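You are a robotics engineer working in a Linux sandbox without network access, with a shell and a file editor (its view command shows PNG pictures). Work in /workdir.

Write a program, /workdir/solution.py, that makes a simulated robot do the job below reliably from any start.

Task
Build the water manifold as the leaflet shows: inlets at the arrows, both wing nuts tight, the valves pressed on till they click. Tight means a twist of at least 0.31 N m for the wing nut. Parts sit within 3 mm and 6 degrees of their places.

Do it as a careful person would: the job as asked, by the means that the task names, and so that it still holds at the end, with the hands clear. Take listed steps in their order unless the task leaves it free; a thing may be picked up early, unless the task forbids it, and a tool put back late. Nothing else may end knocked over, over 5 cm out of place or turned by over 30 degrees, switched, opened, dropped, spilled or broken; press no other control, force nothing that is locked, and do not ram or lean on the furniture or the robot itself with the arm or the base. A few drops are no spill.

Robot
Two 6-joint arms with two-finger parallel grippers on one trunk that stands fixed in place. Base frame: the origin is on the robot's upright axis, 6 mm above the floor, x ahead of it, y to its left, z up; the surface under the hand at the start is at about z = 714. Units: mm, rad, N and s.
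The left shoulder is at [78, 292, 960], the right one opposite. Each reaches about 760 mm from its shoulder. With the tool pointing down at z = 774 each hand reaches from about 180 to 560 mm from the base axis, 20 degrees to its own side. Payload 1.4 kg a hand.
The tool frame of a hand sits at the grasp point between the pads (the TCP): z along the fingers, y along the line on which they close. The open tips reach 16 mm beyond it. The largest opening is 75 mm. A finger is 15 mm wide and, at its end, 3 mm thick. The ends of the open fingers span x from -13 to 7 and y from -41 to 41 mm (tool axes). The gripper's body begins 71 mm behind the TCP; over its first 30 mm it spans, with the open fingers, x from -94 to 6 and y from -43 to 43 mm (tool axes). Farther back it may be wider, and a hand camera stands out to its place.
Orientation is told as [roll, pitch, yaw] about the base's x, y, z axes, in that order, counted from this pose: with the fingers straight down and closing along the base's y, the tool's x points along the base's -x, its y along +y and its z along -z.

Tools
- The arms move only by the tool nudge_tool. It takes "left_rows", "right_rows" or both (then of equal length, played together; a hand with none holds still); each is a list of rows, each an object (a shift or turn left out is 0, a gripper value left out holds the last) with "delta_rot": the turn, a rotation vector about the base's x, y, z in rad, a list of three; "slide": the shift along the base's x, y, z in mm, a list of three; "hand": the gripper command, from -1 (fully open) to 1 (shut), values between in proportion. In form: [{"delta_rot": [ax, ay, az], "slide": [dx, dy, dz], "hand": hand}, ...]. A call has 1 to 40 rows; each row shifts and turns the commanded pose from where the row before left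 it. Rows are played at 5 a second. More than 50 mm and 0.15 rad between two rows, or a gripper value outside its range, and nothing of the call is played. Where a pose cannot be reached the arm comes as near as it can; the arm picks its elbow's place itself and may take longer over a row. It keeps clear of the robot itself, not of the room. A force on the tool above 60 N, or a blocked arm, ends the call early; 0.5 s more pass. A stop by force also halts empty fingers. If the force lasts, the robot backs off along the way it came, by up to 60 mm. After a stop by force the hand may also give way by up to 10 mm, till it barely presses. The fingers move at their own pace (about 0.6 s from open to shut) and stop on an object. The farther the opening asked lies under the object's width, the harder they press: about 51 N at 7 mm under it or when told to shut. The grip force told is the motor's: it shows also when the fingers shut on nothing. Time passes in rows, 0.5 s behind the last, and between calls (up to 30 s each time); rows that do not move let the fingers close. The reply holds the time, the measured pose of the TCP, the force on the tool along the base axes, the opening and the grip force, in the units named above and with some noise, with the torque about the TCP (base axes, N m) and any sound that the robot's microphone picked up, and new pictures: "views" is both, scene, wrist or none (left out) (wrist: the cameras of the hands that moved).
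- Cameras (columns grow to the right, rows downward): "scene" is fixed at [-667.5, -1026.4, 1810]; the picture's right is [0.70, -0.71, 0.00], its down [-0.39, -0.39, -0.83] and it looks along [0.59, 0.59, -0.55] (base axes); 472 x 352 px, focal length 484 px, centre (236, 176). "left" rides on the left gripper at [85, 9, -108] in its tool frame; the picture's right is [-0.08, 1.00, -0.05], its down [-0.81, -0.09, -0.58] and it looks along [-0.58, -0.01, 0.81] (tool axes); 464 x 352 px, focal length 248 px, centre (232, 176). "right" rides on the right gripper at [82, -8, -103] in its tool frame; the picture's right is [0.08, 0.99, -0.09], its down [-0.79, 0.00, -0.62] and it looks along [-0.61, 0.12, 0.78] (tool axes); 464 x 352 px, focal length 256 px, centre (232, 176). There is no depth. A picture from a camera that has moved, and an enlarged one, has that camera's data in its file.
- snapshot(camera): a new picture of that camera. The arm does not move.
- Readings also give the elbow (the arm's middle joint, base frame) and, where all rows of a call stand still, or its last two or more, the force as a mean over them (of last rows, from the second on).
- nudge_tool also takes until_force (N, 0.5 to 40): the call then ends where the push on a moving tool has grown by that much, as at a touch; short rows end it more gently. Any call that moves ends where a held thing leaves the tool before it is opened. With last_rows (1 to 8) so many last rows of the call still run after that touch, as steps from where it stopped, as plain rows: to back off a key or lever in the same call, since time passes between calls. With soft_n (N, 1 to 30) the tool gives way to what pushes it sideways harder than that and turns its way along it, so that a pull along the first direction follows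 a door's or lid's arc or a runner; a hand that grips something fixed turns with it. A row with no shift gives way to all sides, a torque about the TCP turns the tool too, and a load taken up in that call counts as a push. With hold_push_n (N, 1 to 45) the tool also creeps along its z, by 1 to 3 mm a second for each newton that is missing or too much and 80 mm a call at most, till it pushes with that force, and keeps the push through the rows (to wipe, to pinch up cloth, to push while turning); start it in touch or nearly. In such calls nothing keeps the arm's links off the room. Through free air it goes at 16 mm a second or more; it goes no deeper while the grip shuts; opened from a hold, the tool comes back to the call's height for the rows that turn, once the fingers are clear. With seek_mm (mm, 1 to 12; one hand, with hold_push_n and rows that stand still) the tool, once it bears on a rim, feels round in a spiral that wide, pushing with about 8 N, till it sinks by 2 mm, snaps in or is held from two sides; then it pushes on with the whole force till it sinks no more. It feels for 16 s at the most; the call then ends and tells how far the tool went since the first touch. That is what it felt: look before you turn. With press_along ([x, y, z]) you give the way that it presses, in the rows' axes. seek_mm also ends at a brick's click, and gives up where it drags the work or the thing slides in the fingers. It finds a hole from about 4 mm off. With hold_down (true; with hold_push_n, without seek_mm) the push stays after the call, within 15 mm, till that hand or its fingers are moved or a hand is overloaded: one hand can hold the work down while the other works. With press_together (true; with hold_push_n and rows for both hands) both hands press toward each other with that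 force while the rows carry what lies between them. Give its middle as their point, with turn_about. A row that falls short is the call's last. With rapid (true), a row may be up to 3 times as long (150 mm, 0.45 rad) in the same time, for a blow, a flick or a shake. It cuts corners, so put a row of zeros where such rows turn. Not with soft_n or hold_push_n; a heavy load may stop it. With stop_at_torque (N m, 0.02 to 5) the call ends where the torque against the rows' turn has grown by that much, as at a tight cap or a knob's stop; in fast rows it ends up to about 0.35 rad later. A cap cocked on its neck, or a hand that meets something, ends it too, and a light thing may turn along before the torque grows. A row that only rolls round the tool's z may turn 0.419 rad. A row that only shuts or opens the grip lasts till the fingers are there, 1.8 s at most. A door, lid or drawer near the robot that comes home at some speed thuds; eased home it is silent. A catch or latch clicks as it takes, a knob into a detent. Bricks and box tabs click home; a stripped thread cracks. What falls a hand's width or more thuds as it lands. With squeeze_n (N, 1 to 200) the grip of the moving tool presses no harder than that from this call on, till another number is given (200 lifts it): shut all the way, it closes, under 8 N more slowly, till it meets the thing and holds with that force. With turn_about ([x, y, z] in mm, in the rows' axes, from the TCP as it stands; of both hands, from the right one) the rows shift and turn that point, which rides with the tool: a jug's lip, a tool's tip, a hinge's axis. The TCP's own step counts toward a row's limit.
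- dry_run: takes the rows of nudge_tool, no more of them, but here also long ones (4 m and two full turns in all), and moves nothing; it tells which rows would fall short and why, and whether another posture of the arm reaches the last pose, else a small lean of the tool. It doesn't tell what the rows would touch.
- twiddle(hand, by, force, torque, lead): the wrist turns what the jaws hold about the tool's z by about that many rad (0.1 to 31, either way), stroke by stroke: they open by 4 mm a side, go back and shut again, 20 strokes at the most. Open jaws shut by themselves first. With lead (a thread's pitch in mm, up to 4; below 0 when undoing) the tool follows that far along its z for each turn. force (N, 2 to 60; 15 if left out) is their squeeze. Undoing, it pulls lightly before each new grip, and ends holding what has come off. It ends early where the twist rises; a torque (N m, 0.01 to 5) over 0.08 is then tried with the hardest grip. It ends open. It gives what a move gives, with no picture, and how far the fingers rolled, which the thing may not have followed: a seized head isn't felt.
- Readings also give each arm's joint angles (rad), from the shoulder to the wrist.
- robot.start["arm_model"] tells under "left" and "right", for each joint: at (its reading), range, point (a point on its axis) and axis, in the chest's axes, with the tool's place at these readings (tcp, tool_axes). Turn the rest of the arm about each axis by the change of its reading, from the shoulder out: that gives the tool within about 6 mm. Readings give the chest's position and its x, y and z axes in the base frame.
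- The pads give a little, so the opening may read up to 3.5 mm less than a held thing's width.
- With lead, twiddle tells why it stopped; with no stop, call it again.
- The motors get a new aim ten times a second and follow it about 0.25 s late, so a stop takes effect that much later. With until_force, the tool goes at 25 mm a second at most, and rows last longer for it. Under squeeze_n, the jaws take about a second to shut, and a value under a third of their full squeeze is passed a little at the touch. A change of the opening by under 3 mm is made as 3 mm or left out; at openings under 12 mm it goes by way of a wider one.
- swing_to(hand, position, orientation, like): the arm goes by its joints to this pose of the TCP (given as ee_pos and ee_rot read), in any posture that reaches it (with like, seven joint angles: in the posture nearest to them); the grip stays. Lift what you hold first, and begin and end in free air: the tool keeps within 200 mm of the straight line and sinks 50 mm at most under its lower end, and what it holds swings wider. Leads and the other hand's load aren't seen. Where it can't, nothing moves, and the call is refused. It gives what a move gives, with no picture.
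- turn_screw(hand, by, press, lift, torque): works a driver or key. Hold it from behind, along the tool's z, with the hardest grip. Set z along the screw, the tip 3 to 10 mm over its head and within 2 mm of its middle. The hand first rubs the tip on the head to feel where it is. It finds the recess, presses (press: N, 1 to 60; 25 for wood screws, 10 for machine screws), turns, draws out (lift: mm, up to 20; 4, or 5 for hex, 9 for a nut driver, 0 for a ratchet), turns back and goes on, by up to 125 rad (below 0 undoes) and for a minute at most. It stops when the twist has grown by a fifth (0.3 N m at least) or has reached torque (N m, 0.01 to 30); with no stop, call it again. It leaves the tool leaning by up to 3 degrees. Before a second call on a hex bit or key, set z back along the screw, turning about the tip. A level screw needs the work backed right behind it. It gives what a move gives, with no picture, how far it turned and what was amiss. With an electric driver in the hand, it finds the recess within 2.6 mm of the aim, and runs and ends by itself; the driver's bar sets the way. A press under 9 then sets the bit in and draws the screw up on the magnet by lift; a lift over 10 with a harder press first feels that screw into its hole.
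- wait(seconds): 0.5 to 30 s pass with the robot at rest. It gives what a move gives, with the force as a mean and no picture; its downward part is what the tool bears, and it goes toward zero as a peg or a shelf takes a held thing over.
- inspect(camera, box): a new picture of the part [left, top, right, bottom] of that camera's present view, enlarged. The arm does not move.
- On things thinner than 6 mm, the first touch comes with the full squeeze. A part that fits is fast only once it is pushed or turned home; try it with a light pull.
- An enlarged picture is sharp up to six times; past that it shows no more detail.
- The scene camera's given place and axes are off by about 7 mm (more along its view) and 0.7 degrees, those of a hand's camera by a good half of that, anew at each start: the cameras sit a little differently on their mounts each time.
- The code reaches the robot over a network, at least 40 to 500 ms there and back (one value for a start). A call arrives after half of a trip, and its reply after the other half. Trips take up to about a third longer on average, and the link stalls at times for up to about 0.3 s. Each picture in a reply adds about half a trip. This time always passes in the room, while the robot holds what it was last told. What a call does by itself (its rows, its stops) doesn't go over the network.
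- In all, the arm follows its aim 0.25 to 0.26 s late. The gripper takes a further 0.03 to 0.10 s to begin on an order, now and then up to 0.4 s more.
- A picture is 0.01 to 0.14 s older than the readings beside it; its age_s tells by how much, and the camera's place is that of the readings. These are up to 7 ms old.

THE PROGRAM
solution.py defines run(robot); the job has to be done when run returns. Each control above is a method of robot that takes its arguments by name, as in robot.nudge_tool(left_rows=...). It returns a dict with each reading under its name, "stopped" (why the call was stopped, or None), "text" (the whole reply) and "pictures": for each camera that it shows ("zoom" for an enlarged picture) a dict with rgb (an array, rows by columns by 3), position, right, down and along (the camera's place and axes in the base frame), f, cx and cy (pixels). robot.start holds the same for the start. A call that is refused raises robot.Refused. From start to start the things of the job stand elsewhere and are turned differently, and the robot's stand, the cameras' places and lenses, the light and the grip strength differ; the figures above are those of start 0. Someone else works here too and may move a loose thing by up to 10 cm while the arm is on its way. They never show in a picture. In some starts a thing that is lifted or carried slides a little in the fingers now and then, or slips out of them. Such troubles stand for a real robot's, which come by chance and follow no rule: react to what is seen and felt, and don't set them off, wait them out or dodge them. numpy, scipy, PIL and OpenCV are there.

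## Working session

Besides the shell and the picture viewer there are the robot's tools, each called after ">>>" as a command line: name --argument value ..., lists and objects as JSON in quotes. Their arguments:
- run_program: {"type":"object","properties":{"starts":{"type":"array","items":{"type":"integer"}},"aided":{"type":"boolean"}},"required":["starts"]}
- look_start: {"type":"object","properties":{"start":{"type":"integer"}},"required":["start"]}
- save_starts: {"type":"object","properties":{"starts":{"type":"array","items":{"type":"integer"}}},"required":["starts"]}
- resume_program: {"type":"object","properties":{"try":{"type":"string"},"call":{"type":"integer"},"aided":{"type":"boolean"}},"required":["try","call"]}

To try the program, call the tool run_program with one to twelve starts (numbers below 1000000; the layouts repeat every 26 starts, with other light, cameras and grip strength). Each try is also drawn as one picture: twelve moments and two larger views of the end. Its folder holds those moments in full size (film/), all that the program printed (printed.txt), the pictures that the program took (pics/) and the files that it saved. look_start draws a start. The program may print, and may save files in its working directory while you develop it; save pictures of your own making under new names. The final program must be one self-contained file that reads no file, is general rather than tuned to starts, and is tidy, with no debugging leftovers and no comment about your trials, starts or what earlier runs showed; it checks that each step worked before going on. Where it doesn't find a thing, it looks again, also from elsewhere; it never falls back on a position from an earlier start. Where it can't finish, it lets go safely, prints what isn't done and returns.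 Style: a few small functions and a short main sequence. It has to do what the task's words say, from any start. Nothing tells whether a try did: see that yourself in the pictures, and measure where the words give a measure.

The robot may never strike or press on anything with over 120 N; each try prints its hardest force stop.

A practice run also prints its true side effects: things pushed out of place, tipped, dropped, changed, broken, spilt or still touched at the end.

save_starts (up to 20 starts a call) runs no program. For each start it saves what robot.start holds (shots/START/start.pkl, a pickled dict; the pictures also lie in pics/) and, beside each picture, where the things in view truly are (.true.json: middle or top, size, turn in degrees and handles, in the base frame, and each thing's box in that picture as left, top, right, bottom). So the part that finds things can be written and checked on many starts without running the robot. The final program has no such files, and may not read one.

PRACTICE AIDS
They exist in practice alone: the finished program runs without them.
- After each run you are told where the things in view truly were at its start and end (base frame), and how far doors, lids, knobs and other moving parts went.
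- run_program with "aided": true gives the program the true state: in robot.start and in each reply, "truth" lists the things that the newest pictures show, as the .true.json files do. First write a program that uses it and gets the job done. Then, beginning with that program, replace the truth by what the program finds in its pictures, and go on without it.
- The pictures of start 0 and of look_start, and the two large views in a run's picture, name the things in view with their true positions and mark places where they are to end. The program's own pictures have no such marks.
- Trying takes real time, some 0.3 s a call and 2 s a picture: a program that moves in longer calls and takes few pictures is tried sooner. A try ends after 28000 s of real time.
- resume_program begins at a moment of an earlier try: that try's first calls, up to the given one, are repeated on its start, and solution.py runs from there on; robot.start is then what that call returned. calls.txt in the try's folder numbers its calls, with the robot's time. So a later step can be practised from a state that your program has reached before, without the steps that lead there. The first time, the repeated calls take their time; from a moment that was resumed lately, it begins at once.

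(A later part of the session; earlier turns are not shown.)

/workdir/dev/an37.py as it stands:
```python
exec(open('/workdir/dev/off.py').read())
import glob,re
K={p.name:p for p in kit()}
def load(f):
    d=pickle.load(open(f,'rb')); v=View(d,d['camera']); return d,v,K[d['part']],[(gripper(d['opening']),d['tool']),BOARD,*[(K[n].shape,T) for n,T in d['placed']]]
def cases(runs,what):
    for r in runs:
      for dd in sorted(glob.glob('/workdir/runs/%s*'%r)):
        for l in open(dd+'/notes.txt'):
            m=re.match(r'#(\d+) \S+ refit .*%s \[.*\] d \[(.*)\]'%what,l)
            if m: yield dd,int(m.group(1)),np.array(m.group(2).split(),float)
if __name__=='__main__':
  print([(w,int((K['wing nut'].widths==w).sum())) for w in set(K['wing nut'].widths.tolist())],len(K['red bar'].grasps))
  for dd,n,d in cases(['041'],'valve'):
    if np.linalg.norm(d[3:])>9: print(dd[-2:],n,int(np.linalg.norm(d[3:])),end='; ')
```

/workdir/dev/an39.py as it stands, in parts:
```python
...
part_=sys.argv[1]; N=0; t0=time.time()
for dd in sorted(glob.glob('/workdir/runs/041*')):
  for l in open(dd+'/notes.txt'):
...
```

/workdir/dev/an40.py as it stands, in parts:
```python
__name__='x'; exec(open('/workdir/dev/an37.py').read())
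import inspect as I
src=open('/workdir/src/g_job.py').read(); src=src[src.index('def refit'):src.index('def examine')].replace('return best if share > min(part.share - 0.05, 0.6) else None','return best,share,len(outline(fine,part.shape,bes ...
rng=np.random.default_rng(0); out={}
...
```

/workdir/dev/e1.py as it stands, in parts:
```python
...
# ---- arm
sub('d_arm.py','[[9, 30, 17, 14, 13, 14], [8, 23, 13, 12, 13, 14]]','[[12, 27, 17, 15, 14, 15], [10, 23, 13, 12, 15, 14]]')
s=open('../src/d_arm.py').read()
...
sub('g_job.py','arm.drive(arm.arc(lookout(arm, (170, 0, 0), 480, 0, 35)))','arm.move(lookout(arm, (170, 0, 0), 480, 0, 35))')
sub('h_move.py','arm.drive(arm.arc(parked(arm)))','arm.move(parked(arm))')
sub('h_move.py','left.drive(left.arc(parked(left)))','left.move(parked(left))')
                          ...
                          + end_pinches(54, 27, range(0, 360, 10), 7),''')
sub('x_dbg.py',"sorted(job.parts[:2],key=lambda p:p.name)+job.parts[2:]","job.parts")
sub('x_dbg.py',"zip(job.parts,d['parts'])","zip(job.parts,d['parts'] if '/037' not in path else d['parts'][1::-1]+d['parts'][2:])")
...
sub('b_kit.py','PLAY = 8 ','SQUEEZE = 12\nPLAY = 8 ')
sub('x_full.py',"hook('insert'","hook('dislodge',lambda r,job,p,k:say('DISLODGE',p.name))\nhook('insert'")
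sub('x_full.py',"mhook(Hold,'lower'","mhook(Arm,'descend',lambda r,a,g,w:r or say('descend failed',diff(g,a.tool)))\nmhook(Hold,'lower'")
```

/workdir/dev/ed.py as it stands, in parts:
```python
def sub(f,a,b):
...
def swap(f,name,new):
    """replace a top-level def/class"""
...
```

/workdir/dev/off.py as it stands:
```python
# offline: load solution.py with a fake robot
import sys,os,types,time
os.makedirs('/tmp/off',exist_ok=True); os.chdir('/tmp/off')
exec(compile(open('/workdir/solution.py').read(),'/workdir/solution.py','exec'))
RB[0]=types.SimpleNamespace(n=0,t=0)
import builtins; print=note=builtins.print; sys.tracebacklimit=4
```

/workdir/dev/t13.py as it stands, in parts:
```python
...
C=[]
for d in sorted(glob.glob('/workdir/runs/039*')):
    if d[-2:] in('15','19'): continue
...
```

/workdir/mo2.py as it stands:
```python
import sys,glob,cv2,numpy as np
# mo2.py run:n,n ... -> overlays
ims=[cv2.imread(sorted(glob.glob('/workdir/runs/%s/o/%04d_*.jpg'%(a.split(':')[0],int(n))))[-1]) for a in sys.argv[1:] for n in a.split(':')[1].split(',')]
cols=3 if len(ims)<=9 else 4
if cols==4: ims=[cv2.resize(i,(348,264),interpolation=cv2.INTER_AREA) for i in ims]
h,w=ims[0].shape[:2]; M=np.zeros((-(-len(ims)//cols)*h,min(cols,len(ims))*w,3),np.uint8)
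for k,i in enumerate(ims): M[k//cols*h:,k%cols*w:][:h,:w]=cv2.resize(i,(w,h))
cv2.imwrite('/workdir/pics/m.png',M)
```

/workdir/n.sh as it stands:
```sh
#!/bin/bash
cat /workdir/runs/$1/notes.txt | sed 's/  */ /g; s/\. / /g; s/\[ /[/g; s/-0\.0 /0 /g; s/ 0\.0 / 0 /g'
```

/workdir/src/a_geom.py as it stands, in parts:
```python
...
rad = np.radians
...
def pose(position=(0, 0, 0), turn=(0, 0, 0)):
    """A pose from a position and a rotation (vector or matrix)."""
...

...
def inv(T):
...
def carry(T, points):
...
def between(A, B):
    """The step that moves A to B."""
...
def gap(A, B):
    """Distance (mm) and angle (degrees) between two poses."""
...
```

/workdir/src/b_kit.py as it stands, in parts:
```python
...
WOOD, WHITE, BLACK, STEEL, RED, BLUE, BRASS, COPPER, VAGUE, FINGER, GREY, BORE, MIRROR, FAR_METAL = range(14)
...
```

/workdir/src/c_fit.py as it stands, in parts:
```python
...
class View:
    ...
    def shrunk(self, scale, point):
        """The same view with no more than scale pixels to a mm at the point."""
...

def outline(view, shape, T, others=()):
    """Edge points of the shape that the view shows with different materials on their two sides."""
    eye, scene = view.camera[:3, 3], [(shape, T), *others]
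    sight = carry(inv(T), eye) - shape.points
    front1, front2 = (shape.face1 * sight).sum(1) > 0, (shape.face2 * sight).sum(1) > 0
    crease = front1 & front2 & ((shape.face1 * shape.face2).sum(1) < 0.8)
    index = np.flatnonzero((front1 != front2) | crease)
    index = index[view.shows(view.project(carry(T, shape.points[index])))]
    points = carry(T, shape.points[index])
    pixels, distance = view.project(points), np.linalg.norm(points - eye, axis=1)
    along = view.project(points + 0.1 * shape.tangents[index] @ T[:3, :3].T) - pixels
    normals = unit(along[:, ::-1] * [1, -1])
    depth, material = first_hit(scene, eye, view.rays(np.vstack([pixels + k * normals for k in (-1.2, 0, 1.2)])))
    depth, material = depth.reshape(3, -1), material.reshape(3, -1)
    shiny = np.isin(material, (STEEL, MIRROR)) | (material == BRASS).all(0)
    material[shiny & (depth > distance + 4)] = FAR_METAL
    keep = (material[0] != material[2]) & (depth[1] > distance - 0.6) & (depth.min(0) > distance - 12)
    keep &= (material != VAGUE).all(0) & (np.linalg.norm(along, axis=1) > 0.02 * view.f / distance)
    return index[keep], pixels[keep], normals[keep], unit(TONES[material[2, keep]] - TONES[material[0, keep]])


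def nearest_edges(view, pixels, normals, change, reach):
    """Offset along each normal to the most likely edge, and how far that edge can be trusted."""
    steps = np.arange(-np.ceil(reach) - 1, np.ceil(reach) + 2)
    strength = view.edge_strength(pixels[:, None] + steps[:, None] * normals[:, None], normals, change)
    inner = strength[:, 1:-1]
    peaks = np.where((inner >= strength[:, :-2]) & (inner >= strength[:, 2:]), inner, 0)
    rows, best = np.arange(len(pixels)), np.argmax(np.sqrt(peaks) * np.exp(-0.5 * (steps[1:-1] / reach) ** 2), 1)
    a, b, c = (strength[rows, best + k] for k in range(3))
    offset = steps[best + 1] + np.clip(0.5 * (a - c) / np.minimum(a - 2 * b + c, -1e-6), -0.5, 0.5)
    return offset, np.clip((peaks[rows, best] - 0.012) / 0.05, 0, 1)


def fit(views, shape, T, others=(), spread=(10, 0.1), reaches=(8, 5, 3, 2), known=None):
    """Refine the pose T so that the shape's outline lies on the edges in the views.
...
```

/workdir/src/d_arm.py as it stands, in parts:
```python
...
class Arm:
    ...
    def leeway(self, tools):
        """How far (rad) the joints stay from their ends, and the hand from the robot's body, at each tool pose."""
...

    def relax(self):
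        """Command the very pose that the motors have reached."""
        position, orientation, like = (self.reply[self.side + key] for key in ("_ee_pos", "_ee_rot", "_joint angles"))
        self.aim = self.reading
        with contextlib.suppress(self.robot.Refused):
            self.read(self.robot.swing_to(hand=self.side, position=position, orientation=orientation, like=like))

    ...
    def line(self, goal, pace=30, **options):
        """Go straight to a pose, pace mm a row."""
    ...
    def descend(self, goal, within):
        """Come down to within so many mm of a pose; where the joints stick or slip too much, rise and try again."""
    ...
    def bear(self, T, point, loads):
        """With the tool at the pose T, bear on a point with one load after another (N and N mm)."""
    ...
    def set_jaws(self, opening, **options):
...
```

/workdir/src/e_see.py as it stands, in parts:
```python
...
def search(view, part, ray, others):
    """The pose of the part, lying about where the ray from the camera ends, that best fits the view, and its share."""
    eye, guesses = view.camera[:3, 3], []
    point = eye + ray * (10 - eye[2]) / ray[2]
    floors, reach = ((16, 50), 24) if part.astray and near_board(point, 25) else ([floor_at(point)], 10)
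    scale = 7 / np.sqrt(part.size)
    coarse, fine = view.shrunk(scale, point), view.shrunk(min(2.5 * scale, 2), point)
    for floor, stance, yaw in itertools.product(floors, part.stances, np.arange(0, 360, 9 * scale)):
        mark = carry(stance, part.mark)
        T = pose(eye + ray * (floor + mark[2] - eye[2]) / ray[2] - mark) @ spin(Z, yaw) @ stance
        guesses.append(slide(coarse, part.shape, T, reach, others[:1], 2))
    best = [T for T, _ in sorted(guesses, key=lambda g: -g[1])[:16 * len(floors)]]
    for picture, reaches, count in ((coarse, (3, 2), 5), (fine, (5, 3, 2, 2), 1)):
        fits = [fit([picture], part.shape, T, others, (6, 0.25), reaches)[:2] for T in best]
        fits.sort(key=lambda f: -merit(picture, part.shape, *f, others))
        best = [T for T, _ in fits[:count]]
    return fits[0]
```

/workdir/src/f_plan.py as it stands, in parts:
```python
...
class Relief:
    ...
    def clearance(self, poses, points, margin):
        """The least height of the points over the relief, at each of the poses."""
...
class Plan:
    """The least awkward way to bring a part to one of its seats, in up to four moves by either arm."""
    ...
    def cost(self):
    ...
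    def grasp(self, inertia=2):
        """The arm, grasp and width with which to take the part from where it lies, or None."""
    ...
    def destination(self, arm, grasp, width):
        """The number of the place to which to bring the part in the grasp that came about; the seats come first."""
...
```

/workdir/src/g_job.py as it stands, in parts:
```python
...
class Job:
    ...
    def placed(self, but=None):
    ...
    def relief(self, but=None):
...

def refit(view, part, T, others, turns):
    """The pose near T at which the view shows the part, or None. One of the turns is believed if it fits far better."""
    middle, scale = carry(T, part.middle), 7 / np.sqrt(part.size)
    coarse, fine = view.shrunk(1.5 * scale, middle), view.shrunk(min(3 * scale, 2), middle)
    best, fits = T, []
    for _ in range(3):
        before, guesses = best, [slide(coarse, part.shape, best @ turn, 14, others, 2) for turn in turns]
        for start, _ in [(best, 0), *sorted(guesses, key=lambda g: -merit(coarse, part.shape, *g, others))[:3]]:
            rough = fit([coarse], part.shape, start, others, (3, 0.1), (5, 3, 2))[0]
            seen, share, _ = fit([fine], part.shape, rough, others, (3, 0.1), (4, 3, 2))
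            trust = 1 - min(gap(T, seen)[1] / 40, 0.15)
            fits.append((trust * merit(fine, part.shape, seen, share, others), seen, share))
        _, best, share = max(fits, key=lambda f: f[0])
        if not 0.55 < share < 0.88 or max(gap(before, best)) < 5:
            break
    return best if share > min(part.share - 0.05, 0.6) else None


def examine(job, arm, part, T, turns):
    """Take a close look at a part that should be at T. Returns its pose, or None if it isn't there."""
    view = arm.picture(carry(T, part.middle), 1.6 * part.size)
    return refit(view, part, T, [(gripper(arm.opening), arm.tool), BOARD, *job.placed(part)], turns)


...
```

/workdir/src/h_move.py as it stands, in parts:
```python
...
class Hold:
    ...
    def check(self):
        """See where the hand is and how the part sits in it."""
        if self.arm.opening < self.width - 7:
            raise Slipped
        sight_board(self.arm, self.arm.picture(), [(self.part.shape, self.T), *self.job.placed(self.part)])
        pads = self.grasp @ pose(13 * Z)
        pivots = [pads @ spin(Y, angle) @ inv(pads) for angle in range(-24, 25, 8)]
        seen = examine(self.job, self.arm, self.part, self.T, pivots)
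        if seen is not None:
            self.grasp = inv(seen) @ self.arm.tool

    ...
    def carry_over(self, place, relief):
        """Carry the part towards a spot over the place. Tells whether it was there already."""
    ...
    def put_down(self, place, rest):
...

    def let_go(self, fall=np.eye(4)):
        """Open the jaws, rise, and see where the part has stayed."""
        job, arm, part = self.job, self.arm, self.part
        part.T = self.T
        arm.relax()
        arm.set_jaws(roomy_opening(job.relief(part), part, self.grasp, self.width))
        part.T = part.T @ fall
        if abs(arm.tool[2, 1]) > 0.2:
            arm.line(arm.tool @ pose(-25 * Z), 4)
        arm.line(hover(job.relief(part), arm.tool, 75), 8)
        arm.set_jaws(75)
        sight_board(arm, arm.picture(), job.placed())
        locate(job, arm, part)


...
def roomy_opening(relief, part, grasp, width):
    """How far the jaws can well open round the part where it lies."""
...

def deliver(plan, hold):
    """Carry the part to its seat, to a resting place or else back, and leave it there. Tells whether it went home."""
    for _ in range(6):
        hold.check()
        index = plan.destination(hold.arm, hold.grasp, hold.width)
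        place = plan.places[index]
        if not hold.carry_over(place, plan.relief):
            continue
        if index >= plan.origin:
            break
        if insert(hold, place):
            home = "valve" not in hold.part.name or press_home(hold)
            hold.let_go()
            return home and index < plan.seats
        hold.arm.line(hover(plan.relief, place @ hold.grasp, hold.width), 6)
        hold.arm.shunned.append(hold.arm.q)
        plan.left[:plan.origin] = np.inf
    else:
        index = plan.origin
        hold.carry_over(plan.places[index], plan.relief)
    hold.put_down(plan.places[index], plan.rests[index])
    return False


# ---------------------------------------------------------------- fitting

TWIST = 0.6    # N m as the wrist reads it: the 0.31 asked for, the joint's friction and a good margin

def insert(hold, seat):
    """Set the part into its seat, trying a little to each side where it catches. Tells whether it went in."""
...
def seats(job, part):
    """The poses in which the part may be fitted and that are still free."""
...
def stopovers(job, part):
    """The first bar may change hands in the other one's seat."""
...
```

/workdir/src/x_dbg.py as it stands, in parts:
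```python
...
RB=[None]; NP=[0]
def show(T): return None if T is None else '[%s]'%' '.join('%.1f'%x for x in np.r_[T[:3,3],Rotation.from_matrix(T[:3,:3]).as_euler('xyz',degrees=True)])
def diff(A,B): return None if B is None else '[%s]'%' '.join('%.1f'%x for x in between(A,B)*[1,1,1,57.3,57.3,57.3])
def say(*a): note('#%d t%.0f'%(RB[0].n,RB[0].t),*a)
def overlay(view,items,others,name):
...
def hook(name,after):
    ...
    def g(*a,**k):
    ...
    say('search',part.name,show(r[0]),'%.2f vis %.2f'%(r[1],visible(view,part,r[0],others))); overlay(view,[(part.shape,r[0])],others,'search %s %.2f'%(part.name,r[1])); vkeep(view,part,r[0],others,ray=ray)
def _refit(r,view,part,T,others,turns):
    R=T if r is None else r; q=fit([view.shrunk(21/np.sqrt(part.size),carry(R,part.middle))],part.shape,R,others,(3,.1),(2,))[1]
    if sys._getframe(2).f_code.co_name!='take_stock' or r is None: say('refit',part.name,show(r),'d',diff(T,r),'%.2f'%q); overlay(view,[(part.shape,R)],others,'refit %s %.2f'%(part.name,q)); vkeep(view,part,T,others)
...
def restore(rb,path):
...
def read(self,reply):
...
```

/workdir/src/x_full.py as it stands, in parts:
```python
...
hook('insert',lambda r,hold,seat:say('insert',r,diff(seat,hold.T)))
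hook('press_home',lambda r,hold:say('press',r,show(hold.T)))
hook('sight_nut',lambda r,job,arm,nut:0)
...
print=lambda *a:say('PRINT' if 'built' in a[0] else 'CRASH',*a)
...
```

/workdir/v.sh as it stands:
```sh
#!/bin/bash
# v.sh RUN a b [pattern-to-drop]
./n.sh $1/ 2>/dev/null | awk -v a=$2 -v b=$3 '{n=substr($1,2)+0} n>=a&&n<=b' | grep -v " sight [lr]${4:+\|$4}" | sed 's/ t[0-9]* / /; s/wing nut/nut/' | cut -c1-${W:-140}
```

```bash
cd /workdir && W=170 ./v.sh 041_start7 50 82 | head -24; python3 mo2.py 041_start7:55,67,97 041_start15:130 041_start9:106 039_start15:81
```

```text
#50 search strap [45.1 281.8 6.6 -0.2 -0.9 34.1] 0.98 vis 0.71
#51 search nut [-83.0 331.5 4.6 91.4 6.1 -115.8] 0.87 vis 0.94
#51 found [('red bar', '[-8.0 205.2 0.2 -0.1 -0.1 -0.1]'), ('blue bar', '[-6.3 -205.3 1.4 0.2 -1.0 -0.4]'), ('strap', '[48.6 -253.5 10.5 2.1 0.2 -179.4]'), ('strap', '[45
#51 plan red bar [-8.0 205.2 0.2 -0.1 -0.1 -0.1] 27.76
#55 refit red bar None d None 0.17
#57 search red bar [233.3 222.8 -8.7 0 1.2 3.5] 0.53 vis 0.97
#58 search red bar [8.5 207.3 -1.5 0 2.1 179.7] 0.48 vis 0.73
#58 take red bar None
#63 search red bar [-7.7 205.0 0.1 -0.3 0 -0.1] 0.80 vis 1.00
#63 plan red bar [-7.7 205.0 0.1 -0.3 0 -0.1] 28.20
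#67 refit red bar [-7.6 206.3 1.3 0.3 0.1 0.1] d [0.1 1.4 1.2 0.6 0.2 0.2] 0.64
#71 take red bar ('right', '[-6.9 0 16.6 179.8 44.7 179.9]', 30.0, 29.7, '[-18.6 201.1 39.5 -178.5 42.9 -179.0]')
#73 refit red bar [-16.0 199.3 13.7 -2.4 5.2 -0.1] d [-1.8 -0.7 -6.8 -0.8 3.1 -0.3] 0.58
#73 dest [-42.0 0 22.8 0 0.0 90.0] 0 24.7
#76 refit red bar [-37.3 -3.6 69.0 0.1 1.8 89.2] d [0.4 -0.1 -0.2 -0.1 0.9 -0.4] 0.57
#76 dest [-42.0 0 22.8 0 0.0 90.0] 0 24.7
#79 refit red bar None d None 0.54
```

View /workdir/pics/m.png

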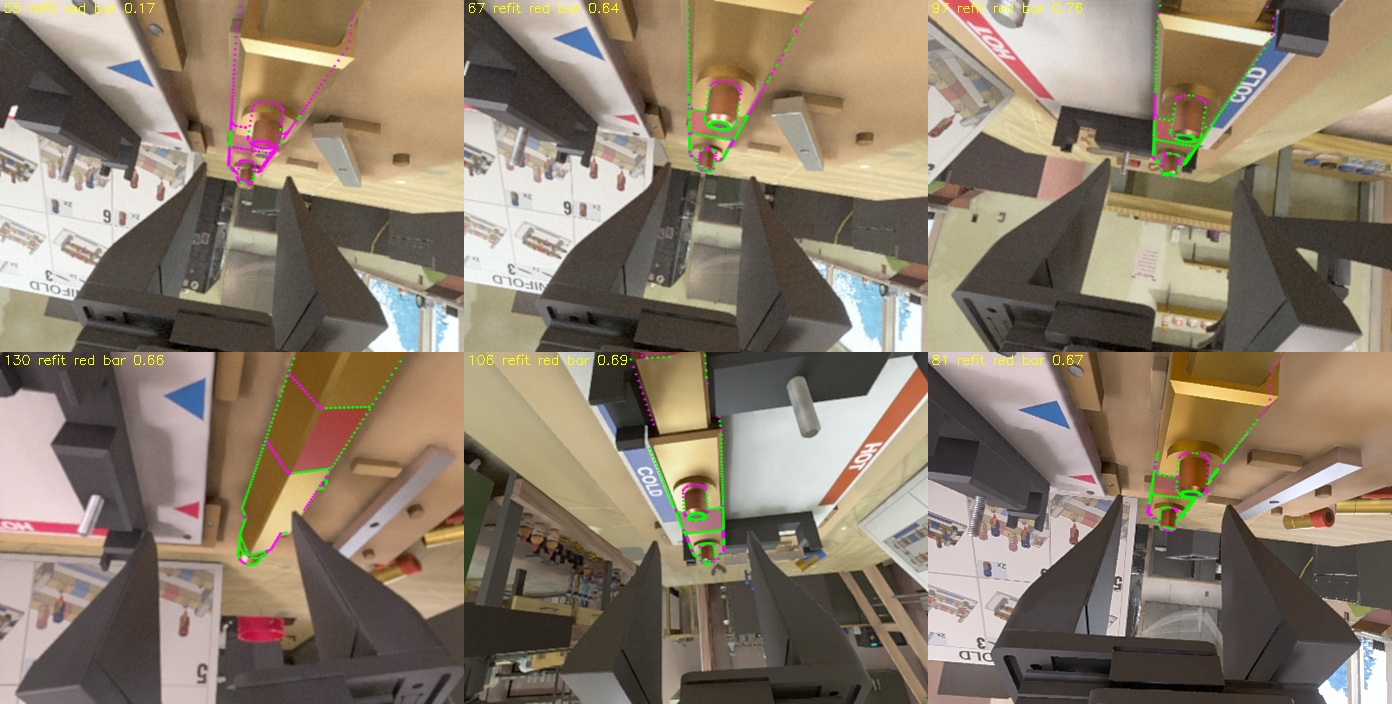

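```bash
cd /workdir && cat > dev/an41.py <<'E'
__name__='x'; exec(open('/workdir/dev/an37.py').read())
src=open('/workdir/src/g_job.py').read(); src=src[src.index('def refit'):src.index('def examine')].replace('return best if share > min(part.share - 0.05, 0.6) else None','return fits'); exec(src)
for n in (55,67,79):
    D,view,part,others=load('/workdir/runs/041_start7/d/v%04d.pkl'%n); T=D['T']
    for m,R,s in refit(view,part,T,others,part.turns):
        fine=view.shrunk(21/np.sqrt(part.size),carry(T,part.middle)); R2,s2,_=fit([fine],part.shape,R,others,(3,.1),(8,6,4,3,2))
        print(n,'%.0f'%m,diff(T,R),'%.2f'%s,'then',diff(T,R2),'%.2f'%s2)
E
python3 dev/an41.py 2>&1 | tail -20
```

```text
55 40 [2.4 1.2 3.8 -0.3 -0.1 -0.0] 0.49 then [2.8 1.3 3.7 -0.2 -0.1 0.0] 0.50
55 39 [2.3 1.3 3.9 -0.1 -0.1 -0.1] 0.49 then [2.7 1.4 3.7 -0.1 -0.1 0.0] 0.49
67 40 [0.8 0.5 0.6 -0.4 -2.3 0.3] 0.50 then [1.0 0.5 0.5 -0.7 -2.3 0.3] 0.49
67 40 [0.8 0.5 0.6 -0.4 -2.3 0.3] 0.50 then [1.0 0.5 0.5 -0.7 -2.3 0.3] 0.49
79 20 [-0.3 -0.3 -0.5 -0.4 0.6 0.1] 0.64 then [-0.2 -0.3 -0.6 -0.5 0.4 0.1] 0.65
79 20 [-0.3 -0.3 -0.5 -0.4 0.6 0.1] 0.64 then [-0.2 -0.3 -0.6 -0.5 0.4 0.1] 0.65
```

```bash
cd /workdir && diff old/src_041/c_fit.py src/c_fit.py; diff old/src_041/a_geom.py src/a_geom.py; diff old/src_041/b_kit.py src/b_kit.py | head -60; grep -n "def refit" -A14 old/src_041/g_job.py
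```

```text
69c69,70
<     material[np.isin(material, (STEEL, MIRROR)) & (depth > distance + 4)] = FAR_STEEL
---
>     shiny = np.isin(material, (STEEL, MIRROR)) | (material == BRASS).all(0)
>     material[shiny & (depth > distance + 4)] = FAR_METAL
4c4
< WOOD, WHITE, BLACK, STEEL, RED, BLUE, BRASS, COPPER, VAGUE, FINGER, GREY, BORE, MIRROR, FAR_STEEL = range(14)
---
> WOOD, WHITE, BLACK, STEEL, RED, BLUE, BRASS, COPPER, VAGUE, FINGER, GREY, BORE, MIRROR, FAR_METAL = range(14)
12c12
< WING_SPAN, HUB = 36, 14.8
---
> WING_SPAN, WING_WIDTH, HUB, BAR_WIDTH = 36, 10, 14.8, 30
119c119
<     """Grasps of a lying wing nut by its wing tips, with the fingertips right down on the table."""
---
>     """Grasps of a lying wing nut by both wing tips or else across one wing, with the fingertips down on the table."""
125c125,128
<         grasps.append((pose(12 * Z) @ spin(Z, side) @ spin(X, -pitch) @ tool, WING_SPAN, max(lean - 10, 0) / 25 + (pitch > 90)))
---
>         lying, cost = pose(12 * Z) @ spin(Z, side) @ spin(X, -pitch), max(lean - 10, 0) / 25 + (pitch > 90)
>         grasps.append((lying @ tool, WING_SPAN, cost))
>         if lean in (0, 15, 30):
>             grasps += [(lying @ pose((s * 13.2, -3, 0)) @ spin(Z, s * 25) @ tool, WING_WIDTH, cost + 2) for s in both(1)]
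133c136,137
<     from which the part falls into it; slant is how far the hand may well lean while it fits the part.
---
>     from which the part falls into it; slant is how far the hand may well lean while it fits the part; rolls are the
>     turns about its own axis that it may make unseen.
136c140
<     def __init__(self, name, shape, weight, colour, mark, share, stances, grasps, rests=((0, 0),), slant=25):
---
>     def __init__(self, name, shape, weight, colour, mark, share, stances, grasps, rests=((0, 0),), slant=25, rolls=(0,)):
143c147,148
<         self.share, self.rests, self.slant, self.T, self.fitted = share, rests, slant, None, False
---
>         self.share, self.rests, self.slant, self.turns = share, rests, slant, [spin(Z, roll) for roll in rolls]
>         self.T, self.fitted, self.astray = None, False, False
164c169,171
<                           pinches(30, [(x, 0, 15) for x in (0, 15, -15)], (0, 180), some_lean, (10, 5))))
---
>                           pinches(BAR_WIDTH, [(x, 0, 15) for x in (0, 15, -15)], (0, 180), some_lean, (10, 5))
>                           + end_pinches(BAR_WIDTH, 15, [side + lean for side in (0, 180) for lean in range(-40, 41, 10)], 2),
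>                           ((0, 0), (0, 0), (0, 35), (0, -35))))
171,173c178,180
<                           pinches(HUB, [(0, 0, 5)], (0, 180), range(-20, 36, 5), (3, 1.5))
<                           + wing_pinches() + end_pinches(17, 9.5, range(0, 360, 10), 4),
<                           ((0, 15), (0, -15), (0, 30), (0, -30), (0, 22), (0, -22), (1, 0), (2, 0), (3, 0)), 18))
---
>                           pinches(HUB, [(0, 0, 5)], (0, 180), range(-20, 36, 5), (3, 1.5)) + wing_pinches(),
>                           ((0, 15), (0, -15), (0, 30), (0, -30), (0, 22), (0, -22), (1, 0), (2, 0), (3, 0)),
>                           slant=18, rolls=range(-45, 46, 15)))
182c189
<                           [(stance, 0) for stance in (0, 0, 0, 0, 0, 1, 2, 3, 4, 9)]))
---
>                           [(stance, 0) for stance in (0, 0, 0, 0, 0, 1, 2, 3, 4, 9)], rolls=range(0, 360, 15)))
76:def refit(view, part, T, others):
77-    """The pose near T at which the view shows the part, or None."""
78-    middle, scale = carry(T, part.middle), 7 / np.sqrt(part.size)
79-    coarse, fine = view.shrunk(1.5 * scale, middle), view.shrunk(min(3 * scale, 2), middle)
80-    turns = range(0, 360, 15) if "valve" in part.name else range(-45, 46, 15) if part.name == "wing nut" else [0]
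81-    guesses, fits = [slide(coarse, part.shape, T @ spin(Z, turn), 14, others, 2) for turn in turns], []
82-    for start, _ in [(T, 0), *sorted(guesses, key=lambda g: -merit(coarse, part.shape, *g, others))[:2]]:
83-        rough = fit([coarse], part.shape, start, others, (3, 0.1), (5, 3, 2))[0]
84-        fits.append(fit([fine], part.shape, rough, others, (3, 0.1), (4, 3, 2))[:2])
85-    T, share = max(fits, key=lambda f: merit(fine, part.shape, *f, others))
86-    return T if share > min(part.share - 0.05, 0.6) else None
87-
88-
89-def examine(job, arm, part, T):
90-    """Take a close look at a part that should be at T. Returns its pose, or None if it isn't there."""
```

```bash
cd /workdir && cat > dev/an42.py <<'E'
__name__='x'; exec(open('/workdir/dev/an37.py').read())
src=open('/workdir/src/g_job.py').read(); src=src[src.index('def refit'):src.index('def examine')].replace('return best if share > min(part.share - 0.05, 0.6) else None','return best,share'); exec(src)
o=open('/workdir/src/c_fit.py').read(); o=o[o.index('def outline'):o.index('def nearest_edges')]
V={'cur':o,'old':o.replace(' | (material == BRASS).all(0)',''),
 'jump':o.replace('(material == BRASS).all(0)','(material == BRASS).all(0) & (depth[0] + depth[2] > 2 * distance + 8)'),
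 'jumpall':o.replace('shiny & (depth > distance + 4)','shiny & (depth > distance + 4) & (depth[0] + depth[2] > 2 * distance + 4)')}
C=[]
for dd in sorted(glob.glob('/workdir/runs/041*')+glob.glob('/workdir/runs/039*')):
  for l in open(dd+'/notes.txt'):
    m=re.match(r'#(\d+) \S+ refit .*%s (None|\[.*?\]) d .* (\S+)$'%sys.argv[1],l.strip())
    if m: C.append((dd,int(m.group(1))))
C=C[::2]+[('/workdir/runs/041_start7',67),('/workdir/runs/041_start15',130)]*(sys.argv[1]=='bar')
for k,v in V.items():
    exec(v); S=[];H=[]
    for dd,n in C:
        D,view,part,others=load(dd+'/d/v%04d.pkl'%n); T=D['T']
        R,s=refit(view,part,T,others,part.turns); S.append([s,*gap(T,R)]); H.append(part.shape.clearance(T,carry(D['tool'],[(0,0,14)]))[0]<6)
    S=np.array(S);H=np.array(H)
    print(k,len(S),'table share',np.percentile(S[~H,0],[0,5,50]).round(2),'hand',np.percentile(S[H,0],[0,5,50]).round(2),'hand d',np.percentile(S[H,1],[50,80,95]).round(2),np.percentile(S[H,2],[50,80,95]).round(2),S[-2:,0].round(2))
E
(python3 dev/an42.py bar > /tmp/a1.txt 2>&1 & python3 dev/an42.py strap > /tmp/a2.txt 2>&1; wait); tail -n 6 /tmp/a1.txt; tail -n 6 /tmp/a2.txt
```

```text
cur 197 table share [0.49 0.66 0.82] hand [0.37 0.49 0.84] hand d [0.68 1.9  5.33] [0.49 0.99 1.97] [0.5  0.63]
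old 197 table share [0.56 0.69 0.83] hand [0.32 0.41 0.86] hand d [0.61 1.74 5.05] [0.46 0.96 2.4 ] [0.64 0.66]
jump 197 table share [0.52 0.69 0.83] hand [0.38 0.46 0.86] hand d [0.65 1.78 5.51] [0.47 0.93 1.83] [0.52 0.63]
jumpall 197 table share [0.48 0.67 0.82] hand [0.39 0.47 0.85] hand d [0.66 1.82 6.09] [0.49 1.02 1.94] [0.59 0.63]
cur 116 table share [0.78 0.84 0.92] hand [0.58 0.61 0.77] hand d [0.69 1.12 2.24] [0.76 1.72 2.9 ] [0.94 0.75]
old 116 table share [0.78 0.84 0.92] hand [0.58 0.61 0.77] hand d [0.69 1.12 2.24] [0.76 1.72 2.9 ] [0.94 0.75]
jump 116 table share [0.78 0.84 0.92] hand [0.58 0.61 0.77] hand d [0.69 1.12 2.24] [0.76 1.72 2.9 ] [0.94 0.75]
jumpall 116 table share [0.78 0.84 0.92] hand [0.58 0.6  0.77] hand d [0.7  1.15 2.24] [0.76 1.72 2.9 ] [0.94 0.75]
```

```bash
cd /workdir && cat > dev/an43.py <<'E'
exec(open('/workdir/dev/an42.py').read().split('C=C[::2]')[0])
for dd,n in C:
    D,view,part,others=load(dd+'/d/v%04d.pkl'%n); T=D['T']; out=[]; bad=0
    if part.shape.clearance(T,carry(D['tool'],[(0,0,14)]))[0]>6 or abs((inv(T)@D['tool'])[2,2])>0.87: continue
    for k in ('old','jump'):
        exec(V[k]); R,s=refit(view,part,T,others,part.turns); out.append('%s %.2f'%(diff(np.eye(4),inv(T)@R),s)); bad|=s<.6 or gap(T,R)[0]>4
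    if bad: print(dd[-11:].replace('start',''),n,*out); RB[0].n=n; overlay(view,[(part.shape,R)],others,dd[-2:])
E
rm -rf /tmp/off/o; python3 dev/an43.py bar 2>&1 | tail -32;  rm -rf runs/off/o && cp -r /tmp/off/o runs/off/; ls runs/off/o | cut -c1-4 | xargs
```

```text
039_15 133 [-0.6 -0.7 -0.1 -1.9 1.0 -0.3] 0.59 [0.1 -0.1 0.0 -0.1 1.0 0.1] 0.58
039_15 149 [-0.4 -0.3 -0.0 -1.1 2.0 -0.0] 0.50 [0.2 0.2 -0.0 0.1 2.0 0.2] 0.49
039_15 165 [-0.1 -0.7 0.4 -1.9 2.2 -0.2] 0.55 [0.9 0.3 -1.2 0.4 0.7 0.3] 0.49
039_15 181 [-1.0 -0.4 -1.2 -1.6 1.8 -0.3] 0.45 [0.4 0.3 -1.3 0.3 1.3 0.2] 0.46
039_15 197 [-0.3 -0.1 -3.0 -0.3 0.3 -0.0] 0.30 [-0.9 -0.1 -3.5 -0.2 -0.4 0.0] 0.37
039_15 200 [-0.5 -0.4 -1.6 -1.6 1.8 -0.3] 0.46 [0.3 0.4 -1.0 0.2 1.1 0.3] 0.49
039_15 203 [-0.4 -0.4 -1.5 -1.6 1.6 -0.3] 0.52 [0.6 0.4 -1.4 0.3 1.3 0.3] 0.46
039_15 221 [1.0 0.3 1.6 0.5 2.3 0.2] 0.46 [0.3 0.4 -1.7 0.4 1.7 0.2] 0.48
039_15 240 [1.0 0.1 0.9 -0.6 3.1 0.3] 0.50 [0.8 0.4 0.9 0.4 3.2 0.3] 0.53
039_15 256 [0.0 0.0 -2.1 -0.4 0.5 0.1] 0.35 [0.0 0.3 -2.1 0.2 0.5 0.3] 0.41
039_15 273 [-0.2 -0.2 4.9 -1.2 1.0 -0.0] 0.43 [0.9 0.0 5.6 0.8 0.2 -0.0] 0.51
039_15 290 [0.8 -0.2 6.0 -0.9 0.0 -0.1] 0.40 [1.3 -0.7 7.2 1.2 -1.1 -0.6] 0.50
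039_15 306 [0.9 -0.1 5.8 -0.8 -0.1 -0.1] 0.42 [0.8 0.2 5.5 0.7 0.2 0.1] 0.51
039_15 309 [0.4 -0.1 5.2 -0.9 0.5 -0.0] 0.40 [1.0 -0.0 6.1 0.7 -0.4 -0.0] 0.48
039_15 325 [0.1 0.0 -1.9 -0.2 1.0 0.0] 0.38 [-0.1 0.3 -1.9 0.3 1.0 0.2] 0.44
039_15 341 [-0.0 0.5 2.0 0.7 3.0 0.3] 0.48 [0.0 0.2 -2.3 0.2 0.4 0.2] 0.38
039_15 358 [0.1 -0.0 -2.1 -0.4 0.6 -0.0] 0.37 [0.3 0.2 -2.1 0.2 0.6 0.2] 0.43
039_15 374 [-0.0 0.0 -1.9 -0.1 0.3 0.0] 0.39 [0.1 0.2 -1.9 0.2 0.3 0.1] 0.45
039_15 391 [0.3 0.3 -2.1 0.4 1.0 0.2] 0.45 [0.3 0.3 -2.1 0.3 1.1 0.2] 0.48
039_15 407 [0.3 0.1 -2.0 -0.1 -0.2 0.1] 0.36 [0.2 0.3 -1.9 0.2 -0.2 0.2] 0.42
039_15 410 [0.1 0.2 -1.9 0.0 -0.2 0.1] 0.36 [0.2 0.3 -1.9 0.1 -0.2 0.2] 0.42
039_15 428 [0.5 -0.1 6.1 -1.0 0.1 -0.1] 0.42 [0.1 0.1 -2.7 -0.2 0.6 0.2] 0.40
039_15 444 [0.6 -0.2 6.2 -1.1 -0.3 -0.1] 0.40 [0.9 0.2 5.8 0.8 0.2 0.1] 0.48
039_15 460 [0.9 -0.2 5.6 -1.1 0.2 -0.1] 0.42 [1.3 -0.8 7.1 1.1 -1.3 -0.7] 0.50
039_15 477 [0.0 0.1 -2.0 -0.2 0.9 0.1] 0.40 [-0.0 0.3 -2.0 0.3 1.0 0.2] 0.45
039_15 494 [0.2 -0.1 5.0 -1.0 0.7 0.0] 0.44 [0.7 0.3 5.3 0.7 0.5 0.1] 0.49
039_18 111 [0.6 -0.5 1.6 -0.4 -0.9 -0.3] 0.61 [0.5 -0.5 1.7 -0.5 -0.9 -0.2] 0.58
039_18 114 [-0.1 0.1 -0.3 -0.2 0.2 0.1] 0.56 [0.1 0.1 1.3 0.0 -0.7 0.1] 0.59
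039_18 117 [-0.0 0.2 0.1 -0.1 -0.0 0.1] 0.59 [-0.1 0.3 0.3 -0.2 -0.0 0.2] 0.58
/041_7 73 [-1.5 -0.5 -6.9 -0.8 3.1 -0.2] 0.64 [-1.9 -0.6 -7.0 -0.4 3.2 -0.2] 0.64
/041_7 76 [-0.1 -0.4 -0.2 1.0 0.1 -0.4] 0.58 [-0.3 -0.2 -0.5 1.3 0.4 -0.3] 0.64
/041_7 79 [-0.3 0.1 -0.2 -0.0 0.4 0.0] 0.49 [-0.3 -0.0 -0.7 0.2 0.5 -0.0] 0.66
0073 0076 0079 0079 0097 0111 0112 0114 0117 0128 0133 0143 0149 0158 0165 0173 0181 0188 0197 0200 0203 0203 0206 0221 0240 0256 0273 0290 0306 0309 0325 0341 0358 0374 0391 0407 0410 0428 0444 0460 0477 0494
```

```bash
cd /workdir && python3 - <<'E'
import cv2,glob,numpy as np
ims=[cv2.resize(cv2.imread(sorted(glob.glob('/workdir/runs/off/o/%04d_*'%n))[-1])[:260,100:380],None,fx=1.7,fy=1.7,interpolation=cv2.INTER_CUBIC) for n in (149,76,114)]
cv2.imwrite('pics/m.png',np.hstack(ims))
E
grep -h "plan .* bar" runs/041*/notes.txt | awk '{printf "%s ",$NF}'; echo; W=170 ./v.sh 041_start7 79 135 | head -34
```

```text
4.52 0.34 3.48 0.24 0.26 6.13 inf inf inf inf inf inf inf inf inf inf inf inf inf inf inf 6.98 4.64 5.80 2.09 0.52 4.51 0.28 1.26 0.58 5.17 0.29 6.99 1.19 4.57 0.42 0.41 5.04 1.78 2.22 5.30 0.83 27.76 28.20 21.68 0.71 9.25 5.63 4.79 0.48 
#79 refit red bar None d None 0.54
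#86 descend failed [1.5 -1.5 -1.5 -0.5 -0.2 -0.1]
#90 wiggle [-42.1 -1.9 30.3 -0.2 1.1 89.9]
#91 lower [1.1 -1.8 1.4 -1.0 -0.5 -0.2] [0.2 -0.4 -3 ]
#91 insert True [1.1 -1.8 1.4 -1.0 -0.5 -0.2]
#97 refit red bar [-42.3 -1.0 24.2 0.4 -0.4 90.1] d [-1.4 0.8 0 1.3 0.9 0.3] 0.76
#97 plan red bar [-42.3 -1.0 24.2 0.4 -0.4 90.1] 21.68
#101 refit red bar [-42.1 -0.8 23.3 0.1 0.5 89.9] d [0.2 0.2 -0.8 -0.9 -0.4 -0.2] 0.79
#107 take red bar ('left', '[21.7 0 16.7 -179.8 49.9 0.2]', 30.0, 29.7, '[-43.9 22.9 70.1 -178.9 49.9 90.7]')
#109 refit red bar [-45.4 0.3 49.6 1.3 -0.6 89.7] d [-0.2 0.1 -0.5 0.1 0.3 -0.2] 0.79
#109 dest [42.0 0 22.8 0 0.0 90.0] -1 0.0
#112 refit red bar [41.3 1.3 69.4 0.7 -0.7 90.7] d [-0.1 0 0 0 0.3 0.0] 0.82
#112 dest [42.0 0 22.8 0 0.0 90.0] -1 0.0
#115 refit red bar [41.8 4.2 57.0 0.1 -1.0 90.5] d [0.0 0.1 -0.6 0.3 -0.6 -0.1] 0.75
#123 wiggle [43.4 2.0 31.6 -0.4 -0.4 90.5]
#125 lower [0.1 -1.3 -2.7 -0.1 -0.5 0.1] [-0.9 0.2 0 ]
#125 insert True [0.1 -1.3 -2.7 -0.1 -0.5 0.1]
#131 refit red bar [41.8 2.3 23.5 0.7 0 89.9] d [-0.3 3.6 3.4 0.2 1.2 -0.1] 0.78
#131 FITTED red bar
#131 plan blue bar [-6.3 -205.3 1.4 0.2 -1.0 -0.4] 0.71
#135 refit blue bar [-8.6 -207.5 0.7 -0.5 -0.2 -0.4] d [-2.3 -2.2 -0.8 -0.7 0.8 -0.0] 0.74
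```

View /workdir/pics/m.png

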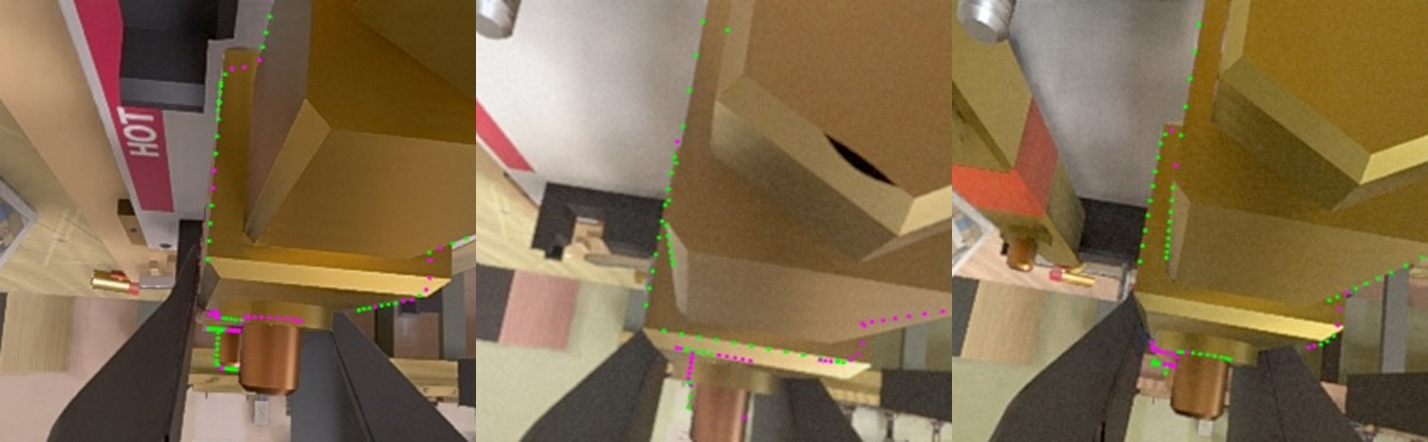

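```bash
cd /workdir/dev && cp ../old/src_041/c_fit.py ../src/c_fit.py && cat > e2.py <<'E'
from ed import *
sub('b_kit.py','FAR_METAL','FAR_STEEL')
sub('g_job.py','def refit(view, part, T, others, turns):','def refit(view, part, T, others, turns, least=None):')
sub('g_job.py','return best if share > min(part.share - 0.05, 0.6) else None','return best if share > (least or 0.8 * part.share) else None')
sub('g_job.py','def examine(job, arm, part, T, turns):','def examine(job, arm, part, T, turns, least=None):')
sub('g_job.py','*job.placed(part)], turns)','*job.placed(part)], turns, least)')
sub('h_move.py','self.part, self.T, pivots)','self.part, self.T, pivots, 0.58)')
sub('x_dbg.py','def _refit(r,view,part,T,others,turns):','def _refit(r,view,part,T,others,turns,least=None):')
swap('h_move.py','deliver','''
def deliver(plan, hold):
    """Carry the part to its seat, to a resting place or else back, and leave it there. Tells whether it went home."""
    if "valve" in hold.part.name and min(gap(hold.T, seat)[0] for seat in plan.places[:plan.seats]) < 12:
        hold.let_go()    # it withstood the pull, so it has clicked on before
        return True
    for _ in range(6):
        hold.check()
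        index = plan.destination(hold.arm, hold.grasp, hold.width)
        place, above = plan.places[index], hold.arm.tool
        if not hold.carry_over(place, plan.relief):
            continue
        if index >= plan.origin:
            break
        if insert(hold, place):
            home = "valve" not in hold.part.name or (faces_right(hold, place) and press_home(hold))
            hold.let_go()
            return home and index < plan.seats
        hold.arm.line(above, 6)
        hold.arm.shunned.append(hold.arm.q)
        plan.left[:plan.origin] = np.inf
    else:
        index = plan.origin
        hold.carry_over(plan.places[index], plan.relief)
    hold.put_down(plan.places[index], plan.rests[index])
    return False
''')
sub('h_move.py','''        hold.check()
        hold.arm.descend(''','''        hold.check()
        if hold.arm.leeway((place @ hold.grasp)[None])[0] < -0.12:
            break
        hold.arm.descend(''')
swap('h_move.py','press_home','''
def faces_right(hold, seat):
    """Open the jaws, which may hide the valve's handle, and grip again unless it points the wrong way."""
    hold.open()
    seen = examine(hold.job, hold.arm, hold.part, hold.part.T, hold.part.turns)
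    right = seen is None or abs(between(seat, seen)[5]) < rad(4)
    if right:
        hold.arm.set_jaws(0, squeeze_n=200)
    return right


def press_home(hold):
    """Press the valve down harder and harder until it clicks. Tells whether it did."""
    arm, start, point = hold.arm, hold.arm.tool, hold.T[:3, 3]
    for force in range(8, 57, 8):
        went = arm.bear(start, point, np.outer(np.arange(force - 6, force + 1, 2), (0, 0, -1, 0, 0, 0)))
        clicked = arm.heard_click()
        if clicked or not went:
            break
    arm.bear(start, point, np.outer(np.arange(force if went else 8, 5, -3), (0, 0, -1, 0, 0, 0)))
    return clicked or arm.heard_click()
''')
sub('h_move.py','''    def let_go(self, fall=np.eye(4)):
        """Open the jaws, rise, and see where the part has stayed."""
        job, arm, part = self.job, self.arm, self.part
        part.T = self.T
        arm.relax()
        arm.set_jaws(roomy_opening(job.relief(part), part, self.grasp, self.width))
''','''    def open(self):
        self.part.T = self.T
        self.arm.relax()
        self.arm.set_jaws(roomy_opening(self.job.relief(self.part), self.part, self.grasp, self.width))

    def let_go(self, fall=np.eye(4)):
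        """Open the jaws, rise, and see where the part has stayed."""
        job, arm, part = self.job, self.arm, self.part
        self.open()
''')
sub('d_arm.py','''    def relax(self):''','''    def heard_click(self):
        return "snap" in self.news or "click" in self.news

    def relax(self):''')
sub('x_full.py',"hook('press_home'","hook('faces_right',lambda r,hold,seat:say('faces',r,hold.arm.opening,diff(seat,hold.T)))\nhook('press_home'")
E
python3 e2.py && cd .. && ./mk.sh x_dbg.py x_full.py; cat dev/t9.py; cat dev/dbg.py
```

```text
exec(open('off.py').read()); say=lambda *a:0
for f in sys.argv[1:]:
  job=restore(RB[0],'/workdir/runs/%s.pkl'%f); o=[]
  for name in [p.name for p in job.parts if not p.fitted]:
    L=[Plan(job.arms,p,job.relief(p),seats(job,p),stopovers(job,p),200) for p in job.parts if p.name==name and not p.fitted and p.T is not None]
    if not L: o.append(name+' unseen'); continue
    pl=min(L,key=Plan.cost); o.append('%.1f'%pl.cost()+(show(pl.part.T) if pl.cost()>99 else '')); pl.part.T=pl.places[0]; pl.part.fitted=True
  print(f,*o)
import pickle,os,time
import numpy as np
np.set_printoptions(precision=2,suppress=True,linewidth=200)
class Log:
    """robot wrapper: logs calls (without pictures)"""
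    def __init__(s,robot):
        s.r=robot; s.start=robot.start; s.Refused=robot.Refused; s.n=0; s.f=open('calls.log','a'); s.t=0
    def __getattr__(s,name):
        def f(**kw):
            out=getattr(s.r,name)(**kw); s.n+=1; s.t=out.get('t',s.t)
            k={a:(len(b) if a.endswith('rows') else b) for a,b in kw.items()}
            s.f.write('#%d %s %s\n%s\n'%(s.n,name,k,out['text'] if name not in('snapshot','inspect') else '')); s.f.flush()
            return out
        return f
def note(*a):
    with open('notes.txt','a') as f: print(*a,file=f)
def keep(name,obj):
    os.makedirs('d',exist_ok=True); pickle.dump(obj,open('d/%s.pkl'%name,'wb'))
def vdict(arm,v): return dict(rgb=v.rgb,f=v.f,cx=v.centre[0]+.5,cy=v.centre[1]+.5,camera=v.camera,tool=arm.tool,opening=arm.opening,side=arm.side)
```

```bash
cd /workdir/dev && cat > t15.py <<'E'
exec(open('off.py').read()); say=lambda *a:0
job=restore(RB[0],'/workdir/runs/041_start15/d/cp_0.pkl')
p=job.parts[0]
def chain(job,p,eff=200):
    for k in range(5):
        pl=Plan(job.arms,p,job.relief(p),seats(job,p),stopovers(job,p),eff+30*k); g=pl.grasp()
        if g is None: print('  none'); return
        i=pl.destination(*g); print('  %.1f'%pl.cost(),g[0].side,g[2],'tool',show(p.T@g[1]),'->',show(pl.places[i]),'tool',show(pl.places[i]@g[1]),i-pl.seats)
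        if i<pl.seats: return
        p.T=pl.rests[i]
for v in ([-27,192,23.4,-107.7,0,1.5],[-27,192,25,-90,0,1.5],[-27,220,25,90,0,10],[-160,100,0,90,0,90]):
    p.T=pose(v[:3],Rotation.from_euler('xyz',v[3:],degrees=True).as_matrix()); print(v); chain(job,p)
for st in (11,18):
    job=restore(RB[0],'/workdir/runs/041_start%d/d/cp_4.pkl'%st)
    for p in job.parts[4:6]: print(st,show(p.T)); chain(job,p)
E
python3 t15.py 2>&1 | tail -40
```

```text
[-27, 192, 23.4, -107.7, 0, 1.5]
  17.7 left 30 tool [-27.7 210.5 32.2 -162.3 0.0 -178.5] -> [-57.2 443.6 -7.4 -35.0 0.0 10.0] tool [-56.9 440.8 13.0 125.0 0.0 -170.0] 22
  8.7 left 30 tool [-61.0 443.0 5.5 -180.0 10.0 -170.0] -> [-159.9 -93.8 -14.9 0.0 0.0 -90.0] tool [-159.9 -90.0 5.5 180.0 10.0 90.0] 106
  2.7 right 30 tool [-159.9 -90.2 10.5 -180.0 -25.0 -90.0] -> [42.0 0.0 22.8 0.0 0.0 90.0] tool [42.0 -3.6 48.3 180.0 -25.0 90.0] -1
[-27, 192, 25, -90, 0, 1.5]
  15.6 right 30 tool [-36.5 206.8 35.6 180.0 40.0 -178.5] -> [-57.2 -409.2 5.3 -33.8 9.5 7.1] tool [-63.1 -410.4 24.9 122.7 13.1 153.9] 24
  0.8 right 30 tool [-61.8 -410.0 4.7 -180.0 20.0 -170.0] -> [42.0 0.0 22.8 0.0 0.0 90.0] tool [42.0 -4.7 42.5 -180.0 20.0 -90.0] -1
[-27, 220, 25, 90, 0, 10]
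  13.2 left 30 tool [-22.2 205.6 38.8 -180.0 -10.0 -170.0] -> [-159.9 125.9 5.3 33.8 -9.5 87.1] tool [-163.1 125.0 25.6 -124.8 3.8 -101.2] 14
  0.9 right 30 tool [-159.9 121.2 4.7 -180.0 20.0 -90.0] -> [42.0 0.0 22.8 0.0 0.0 90.0] tool [42.0 -4.7 42.5 -180.0 20.0 -90.0] -1
[-160, 100, 0, 90, 0, 90]
  none
11 [-87.3 -290.0 7.5 91.0 6.0 -165.5]
  5.1 right 36.0 tool [-91.1 -275.1 16.9 180.0 -30.0 -75.6] -> [-64.7 -249.7 1.3 15.0 0.0 170.0] tool [-64.6 -255.2 18.5 177.8 46.1 -95.8] 380
  0.2 right 14.8 tool [-65.2 -249.7 18.0 180.0 0.0 170.0] -> [0.0 -95.2 65.0 0.0 0.0 180.0] tool [-0.5 -95.2 83.0 180.0 0.0 180.0] -36
11 [-33.0 366.8 -7.7 87.5 18.6 -152.2]
  12.0 left 10.0 tool [-28.6 386.3 1.2 180.0 0.0 -86.4] -> [-102.2 256.8 7.3 90.0 18.0 0.0] tool [-115.5 241.5 15.5 -179.5 -2.4 65.0] 728
  7.9 left 36.0 tool [-102.2 244.8 16.2 180.0 0.0 90.0] -> [-111.6 340.8 7.3 90.0 18.0 10.0] tool [-109.5 329.0 16.2 180.0 0.0 100.0] 524
  4.6 left 36.0 tool [-108.7 324.8 16.5 180.0 -35.0 100.0] -> [7.1 215.3 1.3 15.0 0.0 90.0] tool [2.9 212.5 19.3 174.0 40.5 -166.5] 780
  0.1 left 14.8 tool [7.1 215.8 18.0 180.0 0.0 90.0] -> [0.0 95.2 65.0 0.0 0.0 150.0] tool [-0.4 95.5 83.0 -180.0 0.0 150.0] -14
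18 [-53.7 -268.2 7.4 90.5 -7.9 -47.0]
  7.0 right 36.0 tool [-67.5 -281.1 16.1 180.0 40.0 -136.9] -> [-64.7 -249.7 1.3 15.0 0.0 170.0] tool [-66.5 -253.0 21.7 177.5 -35.6 73.8] 380
  0.2 right 14.8 tool [-65.2 -249.7 18.0 180.0 0.0 170.0] -> [0.0 -95.2 65.0 0.0 0.0 -150.0] tool [-0.4 -95.5 83.0 180.0 0.0 -150.0] -34
18 [-72.1 375.5 -8.1 68.2 -27.2 -43.1]
  13.2 left 10.0 tool [-96.3 376.6 1.9 180.0 30.0 -168.5] -> [-76.2 286.7 1.3 15.0 0.0 -170.0] tool [-63.8 284.4 24.3 -164.5 -25.8 51.4] 119
  0.2 left 14.8 tool [-76.7 286.6 18.0 -180.0 0.0 -170.0] -> [0.0 95.2 65.0 0.0 0.0 180.0] tool [-0.5 95.2 83.0 180.0 0.0 180.0] -12
```

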